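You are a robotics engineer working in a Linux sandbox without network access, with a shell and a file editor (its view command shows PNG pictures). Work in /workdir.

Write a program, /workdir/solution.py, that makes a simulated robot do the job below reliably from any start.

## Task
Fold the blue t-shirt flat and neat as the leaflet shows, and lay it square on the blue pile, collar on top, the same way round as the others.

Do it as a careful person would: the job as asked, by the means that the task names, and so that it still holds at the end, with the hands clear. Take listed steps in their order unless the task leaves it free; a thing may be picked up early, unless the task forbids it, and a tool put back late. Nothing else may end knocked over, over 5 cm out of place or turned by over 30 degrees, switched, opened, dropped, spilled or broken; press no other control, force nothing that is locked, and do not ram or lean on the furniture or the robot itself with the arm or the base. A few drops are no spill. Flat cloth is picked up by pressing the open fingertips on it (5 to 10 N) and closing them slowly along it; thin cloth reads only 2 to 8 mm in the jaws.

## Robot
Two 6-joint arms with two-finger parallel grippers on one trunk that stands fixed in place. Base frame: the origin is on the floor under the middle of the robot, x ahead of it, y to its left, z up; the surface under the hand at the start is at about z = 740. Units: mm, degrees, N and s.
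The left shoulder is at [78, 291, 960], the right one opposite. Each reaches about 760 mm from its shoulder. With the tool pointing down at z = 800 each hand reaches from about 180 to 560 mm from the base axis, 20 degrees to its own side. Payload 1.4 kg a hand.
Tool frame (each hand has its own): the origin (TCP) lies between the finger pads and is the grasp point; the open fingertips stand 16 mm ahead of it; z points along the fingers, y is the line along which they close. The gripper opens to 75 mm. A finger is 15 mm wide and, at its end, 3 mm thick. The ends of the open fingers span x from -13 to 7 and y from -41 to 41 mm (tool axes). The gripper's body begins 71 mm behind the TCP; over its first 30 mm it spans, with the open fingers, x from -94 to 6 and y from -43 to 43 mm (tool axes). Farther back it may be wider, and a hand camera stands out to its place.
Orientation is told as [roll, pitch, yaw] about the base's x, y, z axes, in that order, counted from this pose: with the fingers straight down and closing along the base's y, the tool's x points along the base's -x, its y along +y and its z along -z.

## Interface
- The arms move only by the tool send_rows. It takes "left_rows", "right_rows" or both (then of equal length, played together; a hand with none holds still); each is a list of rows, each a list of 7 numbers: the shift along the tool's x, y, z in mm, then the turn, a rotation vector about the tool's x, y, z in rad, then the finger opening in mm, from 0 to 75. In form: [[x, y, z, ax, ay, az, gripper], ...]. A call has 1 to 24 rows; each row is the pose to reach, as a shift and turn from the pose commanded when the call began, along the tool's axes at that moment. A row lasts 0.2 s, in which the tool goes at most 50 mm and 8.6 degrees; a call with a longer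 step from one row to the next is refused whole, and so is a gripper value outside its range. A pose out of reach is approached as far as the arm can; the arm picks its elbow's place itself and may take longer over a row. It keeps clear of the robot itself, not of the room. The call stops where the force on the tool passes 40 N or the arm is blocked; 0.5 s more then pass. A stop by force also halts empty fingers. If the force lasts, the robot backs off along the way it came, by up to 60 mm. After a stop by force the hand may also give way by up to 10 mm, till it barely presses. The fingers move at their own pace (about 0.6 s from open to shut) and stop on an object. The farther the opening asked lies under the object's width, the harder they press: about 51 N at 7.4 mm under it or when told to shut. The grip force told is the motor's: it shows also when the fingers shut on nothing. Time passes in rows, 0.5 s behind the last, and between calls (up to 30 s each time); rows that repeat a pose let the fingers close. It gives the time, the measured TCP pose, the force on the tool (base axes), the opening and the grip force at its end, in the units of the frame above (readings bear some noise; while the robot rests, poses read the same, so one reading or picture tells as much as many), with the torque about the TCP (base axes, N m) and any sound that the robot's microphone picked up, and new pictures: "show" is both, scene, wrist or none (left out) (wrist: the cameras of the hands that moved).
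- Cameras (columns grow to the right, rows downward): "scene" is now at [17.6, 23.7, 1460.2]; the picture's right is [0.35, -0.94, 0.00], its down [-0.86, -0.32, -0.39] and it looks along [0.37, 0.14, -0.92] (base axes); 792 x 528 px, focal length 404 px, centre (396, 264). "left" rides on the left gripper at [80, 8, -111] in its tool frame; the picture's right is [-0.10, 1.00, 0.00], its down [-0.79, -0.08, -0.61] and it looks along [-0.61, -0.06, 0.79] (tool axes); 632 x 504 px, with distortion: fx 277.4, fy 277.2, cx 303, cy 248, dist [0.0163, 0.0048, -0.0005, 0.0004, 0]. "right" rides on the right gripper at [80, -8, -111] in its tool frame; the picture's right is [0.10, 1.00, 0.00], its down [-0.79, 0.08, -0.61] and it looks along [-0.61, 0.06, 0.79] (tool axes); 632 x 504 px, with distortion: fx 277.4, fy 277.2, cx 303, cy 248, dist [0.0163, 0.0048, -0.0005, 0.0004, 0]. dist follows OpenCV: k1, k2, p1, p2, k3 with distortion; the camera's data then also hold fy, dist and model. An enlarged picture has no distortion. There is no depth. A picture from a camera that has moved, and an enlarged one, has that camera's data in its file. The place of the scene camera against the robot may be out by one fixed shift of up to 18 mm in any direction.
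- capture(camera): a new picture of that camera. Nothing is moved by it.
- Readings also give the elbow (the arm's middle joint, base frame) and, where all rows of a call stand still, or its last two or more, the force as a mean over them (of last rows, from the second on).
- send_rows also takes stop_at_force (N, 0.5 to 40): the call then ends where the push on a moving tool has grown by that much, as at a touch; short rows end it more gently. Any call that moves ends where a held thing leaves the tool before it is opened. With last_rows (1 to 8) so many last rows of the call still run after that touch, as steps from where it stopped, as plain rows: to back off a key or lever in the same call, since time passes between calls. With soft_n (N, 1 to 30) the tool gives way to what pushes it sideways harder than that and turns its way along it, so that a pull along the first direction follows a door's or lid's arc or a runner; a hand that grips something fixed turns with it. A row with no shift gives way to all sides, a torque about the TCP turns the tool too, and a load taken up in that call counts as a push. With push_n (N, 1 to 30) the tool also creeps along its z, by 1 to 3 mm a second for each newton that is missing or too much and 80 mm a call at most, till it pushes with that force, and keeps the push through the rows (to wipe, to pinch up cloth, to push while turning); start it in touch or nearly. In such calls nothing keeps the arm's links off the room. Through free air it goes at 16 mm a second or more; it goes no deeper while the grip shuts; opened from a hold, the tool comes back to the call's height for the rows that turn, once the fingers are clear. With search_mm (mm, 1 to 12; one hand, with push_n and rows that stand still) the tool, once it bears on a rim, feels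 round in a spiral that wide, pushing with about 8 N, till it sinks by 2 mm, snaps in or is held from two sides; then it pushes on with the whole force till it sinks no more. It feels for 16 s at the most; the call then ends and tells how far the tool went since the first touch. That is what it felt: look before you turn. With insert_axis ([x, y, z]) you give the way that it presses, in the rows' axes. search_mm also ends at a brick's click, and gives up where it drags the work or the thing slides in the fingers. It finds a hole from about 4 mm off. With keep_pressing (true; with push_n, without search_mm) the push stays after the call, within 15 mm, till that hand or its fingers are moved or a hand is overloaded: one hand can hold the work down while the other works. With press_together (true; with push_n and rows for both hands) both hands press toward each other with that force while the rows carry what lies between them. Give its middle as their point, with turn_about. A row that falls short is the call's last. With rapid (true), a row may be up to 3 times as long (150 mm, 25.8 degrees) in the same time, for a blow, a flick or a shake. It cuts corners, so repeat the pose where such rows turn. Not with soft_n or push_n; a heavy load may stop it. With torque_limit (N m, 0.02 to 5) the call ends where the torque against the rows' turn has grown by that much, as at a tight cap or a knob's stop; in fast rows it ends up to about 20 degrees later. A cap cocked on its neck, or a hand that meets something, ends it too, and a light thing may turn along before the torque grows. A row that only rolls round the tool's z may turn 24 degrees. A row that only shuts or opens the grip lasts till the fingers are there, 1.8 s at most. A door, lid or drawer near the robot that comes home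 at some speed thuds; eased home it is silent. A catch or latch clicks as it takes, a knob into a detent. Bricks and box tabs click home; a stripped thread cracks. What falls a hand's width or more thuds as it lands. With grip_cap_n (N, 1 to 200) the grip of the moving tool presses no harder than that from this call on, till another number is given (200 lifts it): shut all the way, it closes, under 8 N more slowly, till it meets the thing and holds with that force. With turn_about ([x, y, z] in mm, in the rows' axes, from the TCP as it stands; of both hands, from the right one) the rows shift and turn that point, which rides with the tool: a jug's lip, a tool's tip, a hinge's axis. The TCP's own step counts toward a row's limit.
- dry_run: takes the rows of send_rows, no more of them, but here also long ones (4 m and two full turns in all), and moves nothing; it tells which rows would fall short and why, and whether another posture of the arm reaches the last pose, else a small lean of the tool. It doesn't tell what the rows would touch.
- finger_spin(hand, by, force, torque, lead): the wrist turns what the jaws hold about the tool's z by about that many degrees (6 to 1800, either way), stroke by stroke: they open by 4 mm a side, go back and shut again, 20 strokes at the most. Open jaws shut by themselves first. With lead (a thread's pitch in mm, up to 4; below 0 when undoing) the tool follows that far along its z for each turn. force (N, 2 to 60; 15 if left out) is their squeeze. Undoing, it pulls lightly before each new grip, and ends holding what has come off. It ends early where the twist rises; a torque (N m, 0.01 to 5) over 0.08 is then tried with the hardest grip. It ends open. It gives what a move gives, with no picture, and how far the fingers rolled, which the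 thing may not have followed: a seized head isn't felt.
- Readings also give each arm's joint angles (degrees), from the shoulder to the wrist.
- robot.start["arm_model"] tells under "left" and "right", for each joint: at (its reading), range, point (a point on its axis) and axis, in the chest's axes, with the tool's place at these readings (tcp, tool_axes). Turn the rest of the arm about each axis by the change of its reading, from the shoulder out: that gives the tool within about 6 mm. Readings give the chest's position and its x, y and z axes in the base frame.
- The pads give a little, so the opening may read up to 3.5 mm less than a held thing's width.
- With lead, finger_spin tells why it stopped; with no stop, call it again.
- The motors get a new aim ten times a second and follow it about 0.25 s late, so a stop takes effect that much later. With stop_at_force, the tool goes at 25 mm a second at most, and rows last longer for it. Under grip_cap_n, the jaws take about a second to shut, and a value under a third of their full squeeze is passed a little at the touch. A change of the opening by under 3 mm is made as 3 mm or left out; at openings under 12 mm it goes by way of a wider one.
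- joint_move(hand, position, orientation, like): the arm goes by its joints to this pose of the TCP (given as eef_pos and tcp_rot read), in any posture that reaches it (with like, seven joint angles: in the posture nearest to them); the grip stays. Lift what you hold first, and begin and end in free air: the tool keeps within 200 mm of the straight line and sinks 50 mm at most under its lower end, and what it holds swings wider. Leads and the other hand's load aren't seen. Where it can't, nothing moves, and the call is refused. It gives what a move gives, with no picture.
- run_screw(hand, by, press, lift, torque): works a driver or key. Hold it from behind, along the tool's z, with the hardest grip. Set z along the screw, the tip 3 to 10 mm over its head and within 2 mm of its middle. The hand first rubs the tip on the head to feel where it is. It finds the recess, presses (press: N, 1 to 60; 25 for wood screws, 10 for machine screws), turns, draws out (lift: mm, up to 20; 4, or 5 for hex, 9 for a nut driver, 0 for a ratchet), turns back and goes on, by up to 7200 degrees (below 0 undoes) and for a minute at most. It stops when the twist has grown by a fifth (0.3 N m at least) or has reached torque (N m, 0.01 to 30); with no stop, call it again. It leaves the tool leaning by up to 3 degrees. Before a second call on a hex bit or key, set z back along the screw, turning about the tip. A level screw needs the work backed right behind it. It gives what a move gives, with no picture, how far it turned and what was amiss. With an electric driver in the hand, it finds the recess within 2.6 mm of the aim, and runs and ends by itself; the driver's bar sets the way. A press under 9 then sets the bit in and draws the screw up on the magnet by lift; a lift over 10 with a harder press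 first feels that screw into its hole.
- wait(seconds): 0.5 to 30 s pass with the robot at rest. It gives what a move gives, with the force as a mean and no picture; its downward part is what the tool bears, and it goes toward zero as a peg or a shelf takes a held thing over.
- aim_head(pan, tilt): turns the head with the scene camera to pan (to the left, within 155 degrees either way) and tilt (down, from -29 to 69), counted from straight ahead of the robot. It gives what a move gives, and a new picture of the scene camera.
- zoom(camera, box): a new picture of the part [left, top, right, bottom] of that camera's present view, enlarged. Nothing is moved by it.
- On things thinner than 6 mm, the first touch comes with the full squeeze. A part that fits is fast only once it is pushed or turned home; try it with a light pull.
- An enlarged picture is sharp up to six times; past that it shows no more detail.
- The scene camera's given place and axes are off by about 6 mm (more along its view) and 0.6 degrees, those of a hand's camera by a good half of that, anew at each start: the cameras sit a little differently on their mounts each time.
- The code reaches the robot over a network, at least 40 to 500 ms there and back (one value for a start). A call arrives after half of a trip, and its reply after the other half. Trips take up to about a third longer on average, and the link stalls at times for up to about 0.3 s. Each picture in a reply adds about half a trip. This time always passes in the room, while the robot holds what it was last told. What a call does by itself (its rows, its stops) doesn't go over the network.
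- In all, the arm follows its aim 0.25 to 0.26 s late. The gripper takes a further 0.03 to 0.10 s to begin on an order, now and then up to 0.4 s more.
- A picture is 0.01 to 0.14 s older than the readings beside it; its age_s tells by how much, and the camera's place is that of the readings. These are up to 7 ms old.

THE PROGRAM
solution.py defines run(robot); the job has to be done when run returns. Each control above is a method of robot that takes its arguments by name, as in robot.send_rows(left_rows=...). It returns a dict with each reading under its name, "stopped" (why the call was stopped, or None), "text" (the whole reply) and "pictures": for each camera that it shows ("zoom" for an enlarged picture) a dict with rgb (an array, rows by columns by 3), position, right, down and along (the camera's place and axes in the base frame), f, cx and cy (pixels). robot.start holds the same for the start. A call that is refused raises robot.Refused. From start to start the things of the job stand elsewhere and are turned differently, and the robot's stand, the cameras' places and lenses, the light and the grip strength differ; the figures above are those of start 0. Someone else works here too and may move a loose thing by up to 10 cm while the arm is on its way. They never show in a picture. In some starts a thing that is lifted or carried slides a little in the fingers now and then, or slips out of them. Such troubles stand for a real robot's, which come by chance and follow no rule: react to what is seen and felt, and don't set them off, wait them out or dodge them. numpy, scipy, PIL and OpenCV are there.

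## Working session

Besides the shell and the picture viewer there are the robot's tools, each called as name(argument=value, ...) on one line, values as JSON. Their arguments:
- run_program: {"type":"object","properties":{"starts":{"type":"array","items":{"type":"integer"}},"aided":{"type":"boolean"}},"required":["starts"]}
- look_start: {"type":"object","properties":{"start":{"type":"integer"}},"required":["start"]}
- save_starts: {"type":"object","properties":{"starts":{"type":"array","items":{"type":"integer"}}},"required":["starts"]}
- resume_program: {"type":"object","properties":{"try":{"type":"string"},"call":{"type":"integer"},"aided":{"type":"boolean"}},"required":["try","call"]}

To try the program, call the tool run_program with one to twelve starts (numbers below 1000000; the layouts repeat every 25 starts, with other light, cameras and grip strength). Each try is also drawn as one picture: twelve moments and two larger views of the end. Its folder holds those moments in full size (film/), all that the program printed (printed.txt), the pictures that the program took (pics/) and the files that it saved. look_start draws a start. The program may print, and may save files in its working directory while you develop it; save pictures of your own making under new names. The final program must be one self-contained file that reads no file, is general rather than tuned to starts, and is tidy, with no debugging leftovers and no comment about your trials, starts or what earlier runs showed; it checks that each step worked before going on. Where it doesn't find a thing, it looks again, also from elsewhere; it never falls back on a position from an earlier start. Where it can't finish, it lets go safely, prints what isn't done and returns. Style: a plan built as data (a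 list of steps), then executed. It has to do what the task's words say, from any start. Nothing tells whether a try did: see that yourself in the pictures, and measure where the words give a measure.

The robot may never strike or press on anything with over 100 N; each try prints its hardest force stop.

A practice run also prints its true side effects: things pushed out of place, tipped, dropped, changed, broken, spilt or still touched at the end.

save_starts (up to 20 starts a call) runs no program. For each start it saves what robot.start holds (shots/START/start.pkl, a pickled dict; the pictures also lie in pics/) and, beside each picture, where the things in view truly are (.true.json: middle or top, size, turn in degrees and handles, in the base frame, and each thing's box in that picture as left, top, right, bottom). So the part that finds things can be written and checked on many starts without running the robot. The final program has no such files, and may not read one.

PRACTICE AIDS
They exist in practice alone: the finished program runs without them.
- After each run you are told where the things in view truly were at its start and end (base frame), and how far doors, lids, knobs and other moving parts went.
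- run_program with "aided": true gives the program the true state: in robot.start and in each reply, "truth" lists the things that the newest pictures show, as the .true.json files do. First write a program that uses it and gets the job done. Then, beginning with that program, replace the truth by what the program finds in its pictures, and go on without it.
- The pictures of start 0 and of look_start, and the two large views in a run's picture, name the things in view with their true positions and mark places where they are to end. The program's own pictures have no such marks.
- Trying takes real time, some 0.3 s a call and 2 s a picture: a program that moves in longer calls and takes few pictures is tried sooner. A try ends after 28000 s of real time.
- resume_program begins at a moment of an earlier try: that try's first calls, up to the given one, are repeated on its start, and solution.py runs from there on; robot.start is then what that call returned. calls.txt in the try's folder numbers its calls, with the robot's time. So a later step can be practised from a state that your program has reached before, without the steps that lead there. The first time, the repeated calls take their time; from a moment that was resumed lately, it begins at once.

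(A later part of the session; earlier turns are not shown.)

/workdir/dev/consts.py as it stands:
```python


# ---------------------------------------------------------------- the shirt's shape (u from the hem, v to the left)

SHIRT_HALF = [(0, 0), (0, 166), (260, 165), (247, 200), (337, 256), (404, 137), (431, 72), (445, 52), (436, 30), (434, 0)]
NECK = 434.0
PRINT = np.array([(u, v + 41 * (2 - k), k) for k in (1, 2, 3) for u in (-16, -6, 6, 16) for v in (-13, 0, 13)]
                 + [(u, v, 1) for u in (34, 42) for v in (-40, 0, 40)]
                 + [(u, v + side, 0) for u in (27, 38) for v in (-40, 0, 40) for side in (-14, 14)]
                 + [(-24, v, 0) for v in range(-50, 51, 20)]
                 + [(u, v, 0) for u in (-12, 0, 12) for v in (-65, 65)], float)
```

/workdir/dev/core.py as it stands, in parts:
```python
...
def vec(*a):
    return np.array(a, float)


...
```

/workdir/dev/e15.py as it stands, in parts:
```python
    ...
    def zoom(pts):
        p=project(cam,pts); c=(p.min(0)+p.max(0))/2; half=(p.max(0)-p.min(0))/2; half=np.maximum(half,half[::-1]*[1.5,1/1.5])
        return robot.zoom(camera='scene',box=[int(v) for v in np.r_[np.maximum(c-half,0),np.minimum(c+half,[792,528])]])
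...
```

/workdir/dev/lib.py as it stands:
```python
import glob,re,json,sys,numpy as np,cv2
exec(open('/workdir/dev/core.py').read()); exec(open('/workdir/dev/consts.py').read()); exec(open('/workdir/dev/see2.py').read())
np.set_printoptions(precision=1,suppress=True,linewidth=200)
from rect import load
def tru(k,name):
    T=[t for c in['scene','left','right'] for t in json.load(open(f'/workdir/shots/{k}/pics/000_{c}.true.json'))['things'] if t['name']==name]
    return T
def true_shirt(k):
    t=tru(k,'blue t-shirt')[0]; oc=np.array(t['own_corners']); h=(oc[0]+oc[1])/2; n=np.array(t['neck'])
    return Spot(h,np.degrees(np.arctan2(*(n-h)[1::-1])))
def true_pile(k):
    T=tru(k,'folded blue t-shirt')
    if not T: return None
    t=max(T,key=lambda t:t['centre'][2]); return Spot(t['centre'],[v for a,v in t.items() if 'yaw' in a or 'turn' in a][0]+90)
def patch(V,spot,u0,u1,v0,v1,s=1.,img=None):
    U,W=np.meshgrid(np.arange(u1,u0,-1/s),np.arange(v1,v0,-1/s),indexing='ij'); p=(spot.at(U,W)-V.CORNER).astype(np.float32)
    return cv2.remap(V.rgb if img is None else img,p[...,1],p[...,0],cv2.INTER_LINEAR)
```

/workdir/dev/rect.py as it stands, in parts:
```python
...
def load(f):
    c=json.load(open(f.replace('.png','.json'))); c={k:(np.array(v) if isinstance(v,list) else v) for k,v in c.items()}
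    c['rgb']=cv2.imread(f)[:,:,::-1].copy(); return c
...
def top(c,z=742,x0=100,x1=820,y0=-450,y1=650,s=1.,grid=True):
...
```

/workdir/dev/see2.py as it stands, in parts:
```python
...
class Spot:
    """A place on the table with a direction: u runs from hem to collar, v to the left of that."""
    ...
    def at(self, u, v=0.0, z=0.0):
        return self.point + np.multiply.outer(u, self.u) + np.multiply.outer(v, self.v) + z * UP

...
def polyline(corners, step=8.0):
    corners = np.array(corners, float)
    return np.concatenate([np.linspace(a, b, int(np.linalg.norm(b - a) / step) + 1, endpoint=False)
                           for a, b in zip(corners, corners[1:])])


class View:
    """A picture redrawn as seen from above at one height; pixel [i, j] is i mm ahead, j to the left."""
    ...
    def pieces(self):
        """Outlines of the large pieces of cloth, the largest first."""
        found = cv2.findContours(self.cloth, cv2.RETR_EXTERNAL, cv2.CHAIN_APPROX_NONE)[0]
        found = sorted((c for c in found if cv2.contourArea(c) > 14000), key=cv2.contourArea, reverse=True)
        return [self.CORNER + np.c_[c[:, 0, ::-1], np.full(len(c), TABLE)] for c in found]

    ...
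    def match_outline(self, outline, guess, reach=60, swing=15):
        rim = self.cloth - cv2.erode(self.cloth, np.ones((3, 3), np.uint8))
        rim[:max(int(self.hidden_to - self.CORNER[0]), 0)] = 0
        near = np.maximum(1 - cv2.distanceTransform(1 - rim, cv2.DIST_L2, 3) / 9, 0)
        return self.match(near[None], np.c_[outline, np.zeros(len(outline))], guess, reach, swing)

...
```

View /workdir/pics/m.png

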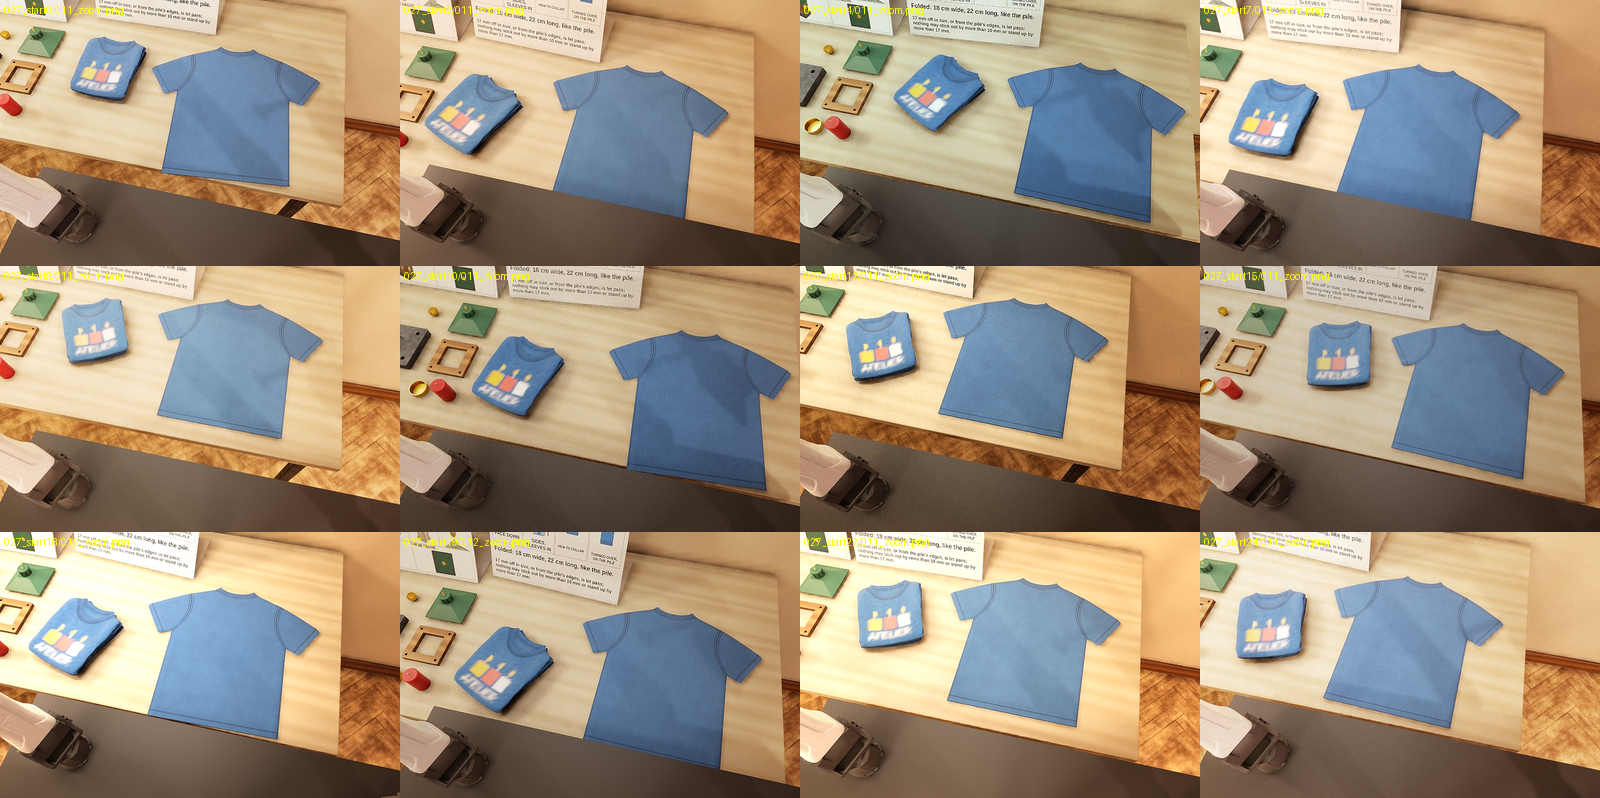

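```bash
cd /workdir/dev; python3 - <<'E'
from lib import *
from rect import top
half=polyline(SHIRT_HALF); OUT=np.r_[half,half*[1,-1]]
ims=[]
for k in (4,10,15,19,2,7):
    cam=load(sorted(glob.glob(f'../runs/027_start{k}/pics/*zoom.png'))[-1])
    V=View(cam,742); o=V.pieces()[0]; S,sc=V.match_outline(OUT,Spot(((o.min(0)+o.max(0))/2)-vec(220,0,0),0)); T=true_shirt(k)
    cam['position']=cam['position']-(S.at(400)-T.at(400)); print(k,T)
    ims.append(top(cam,742,150,800,-250,550,.66))
cv2.imwrite('../pics/m.png',np.vstack([np.hstack(ims[:3]),np.hstack(ims[3:])])[:,:,::-1])
E
```

```text
4 <216.0,-137.5,-0.7>
10 <200.0,-157.0,3.6>
15 <225.0,-54.5,-1.4>
19 <178.5,-51.5,-0.9>
2 <174.5,13.5,0.2>
7 <169.5,61.5,-1.1>
```

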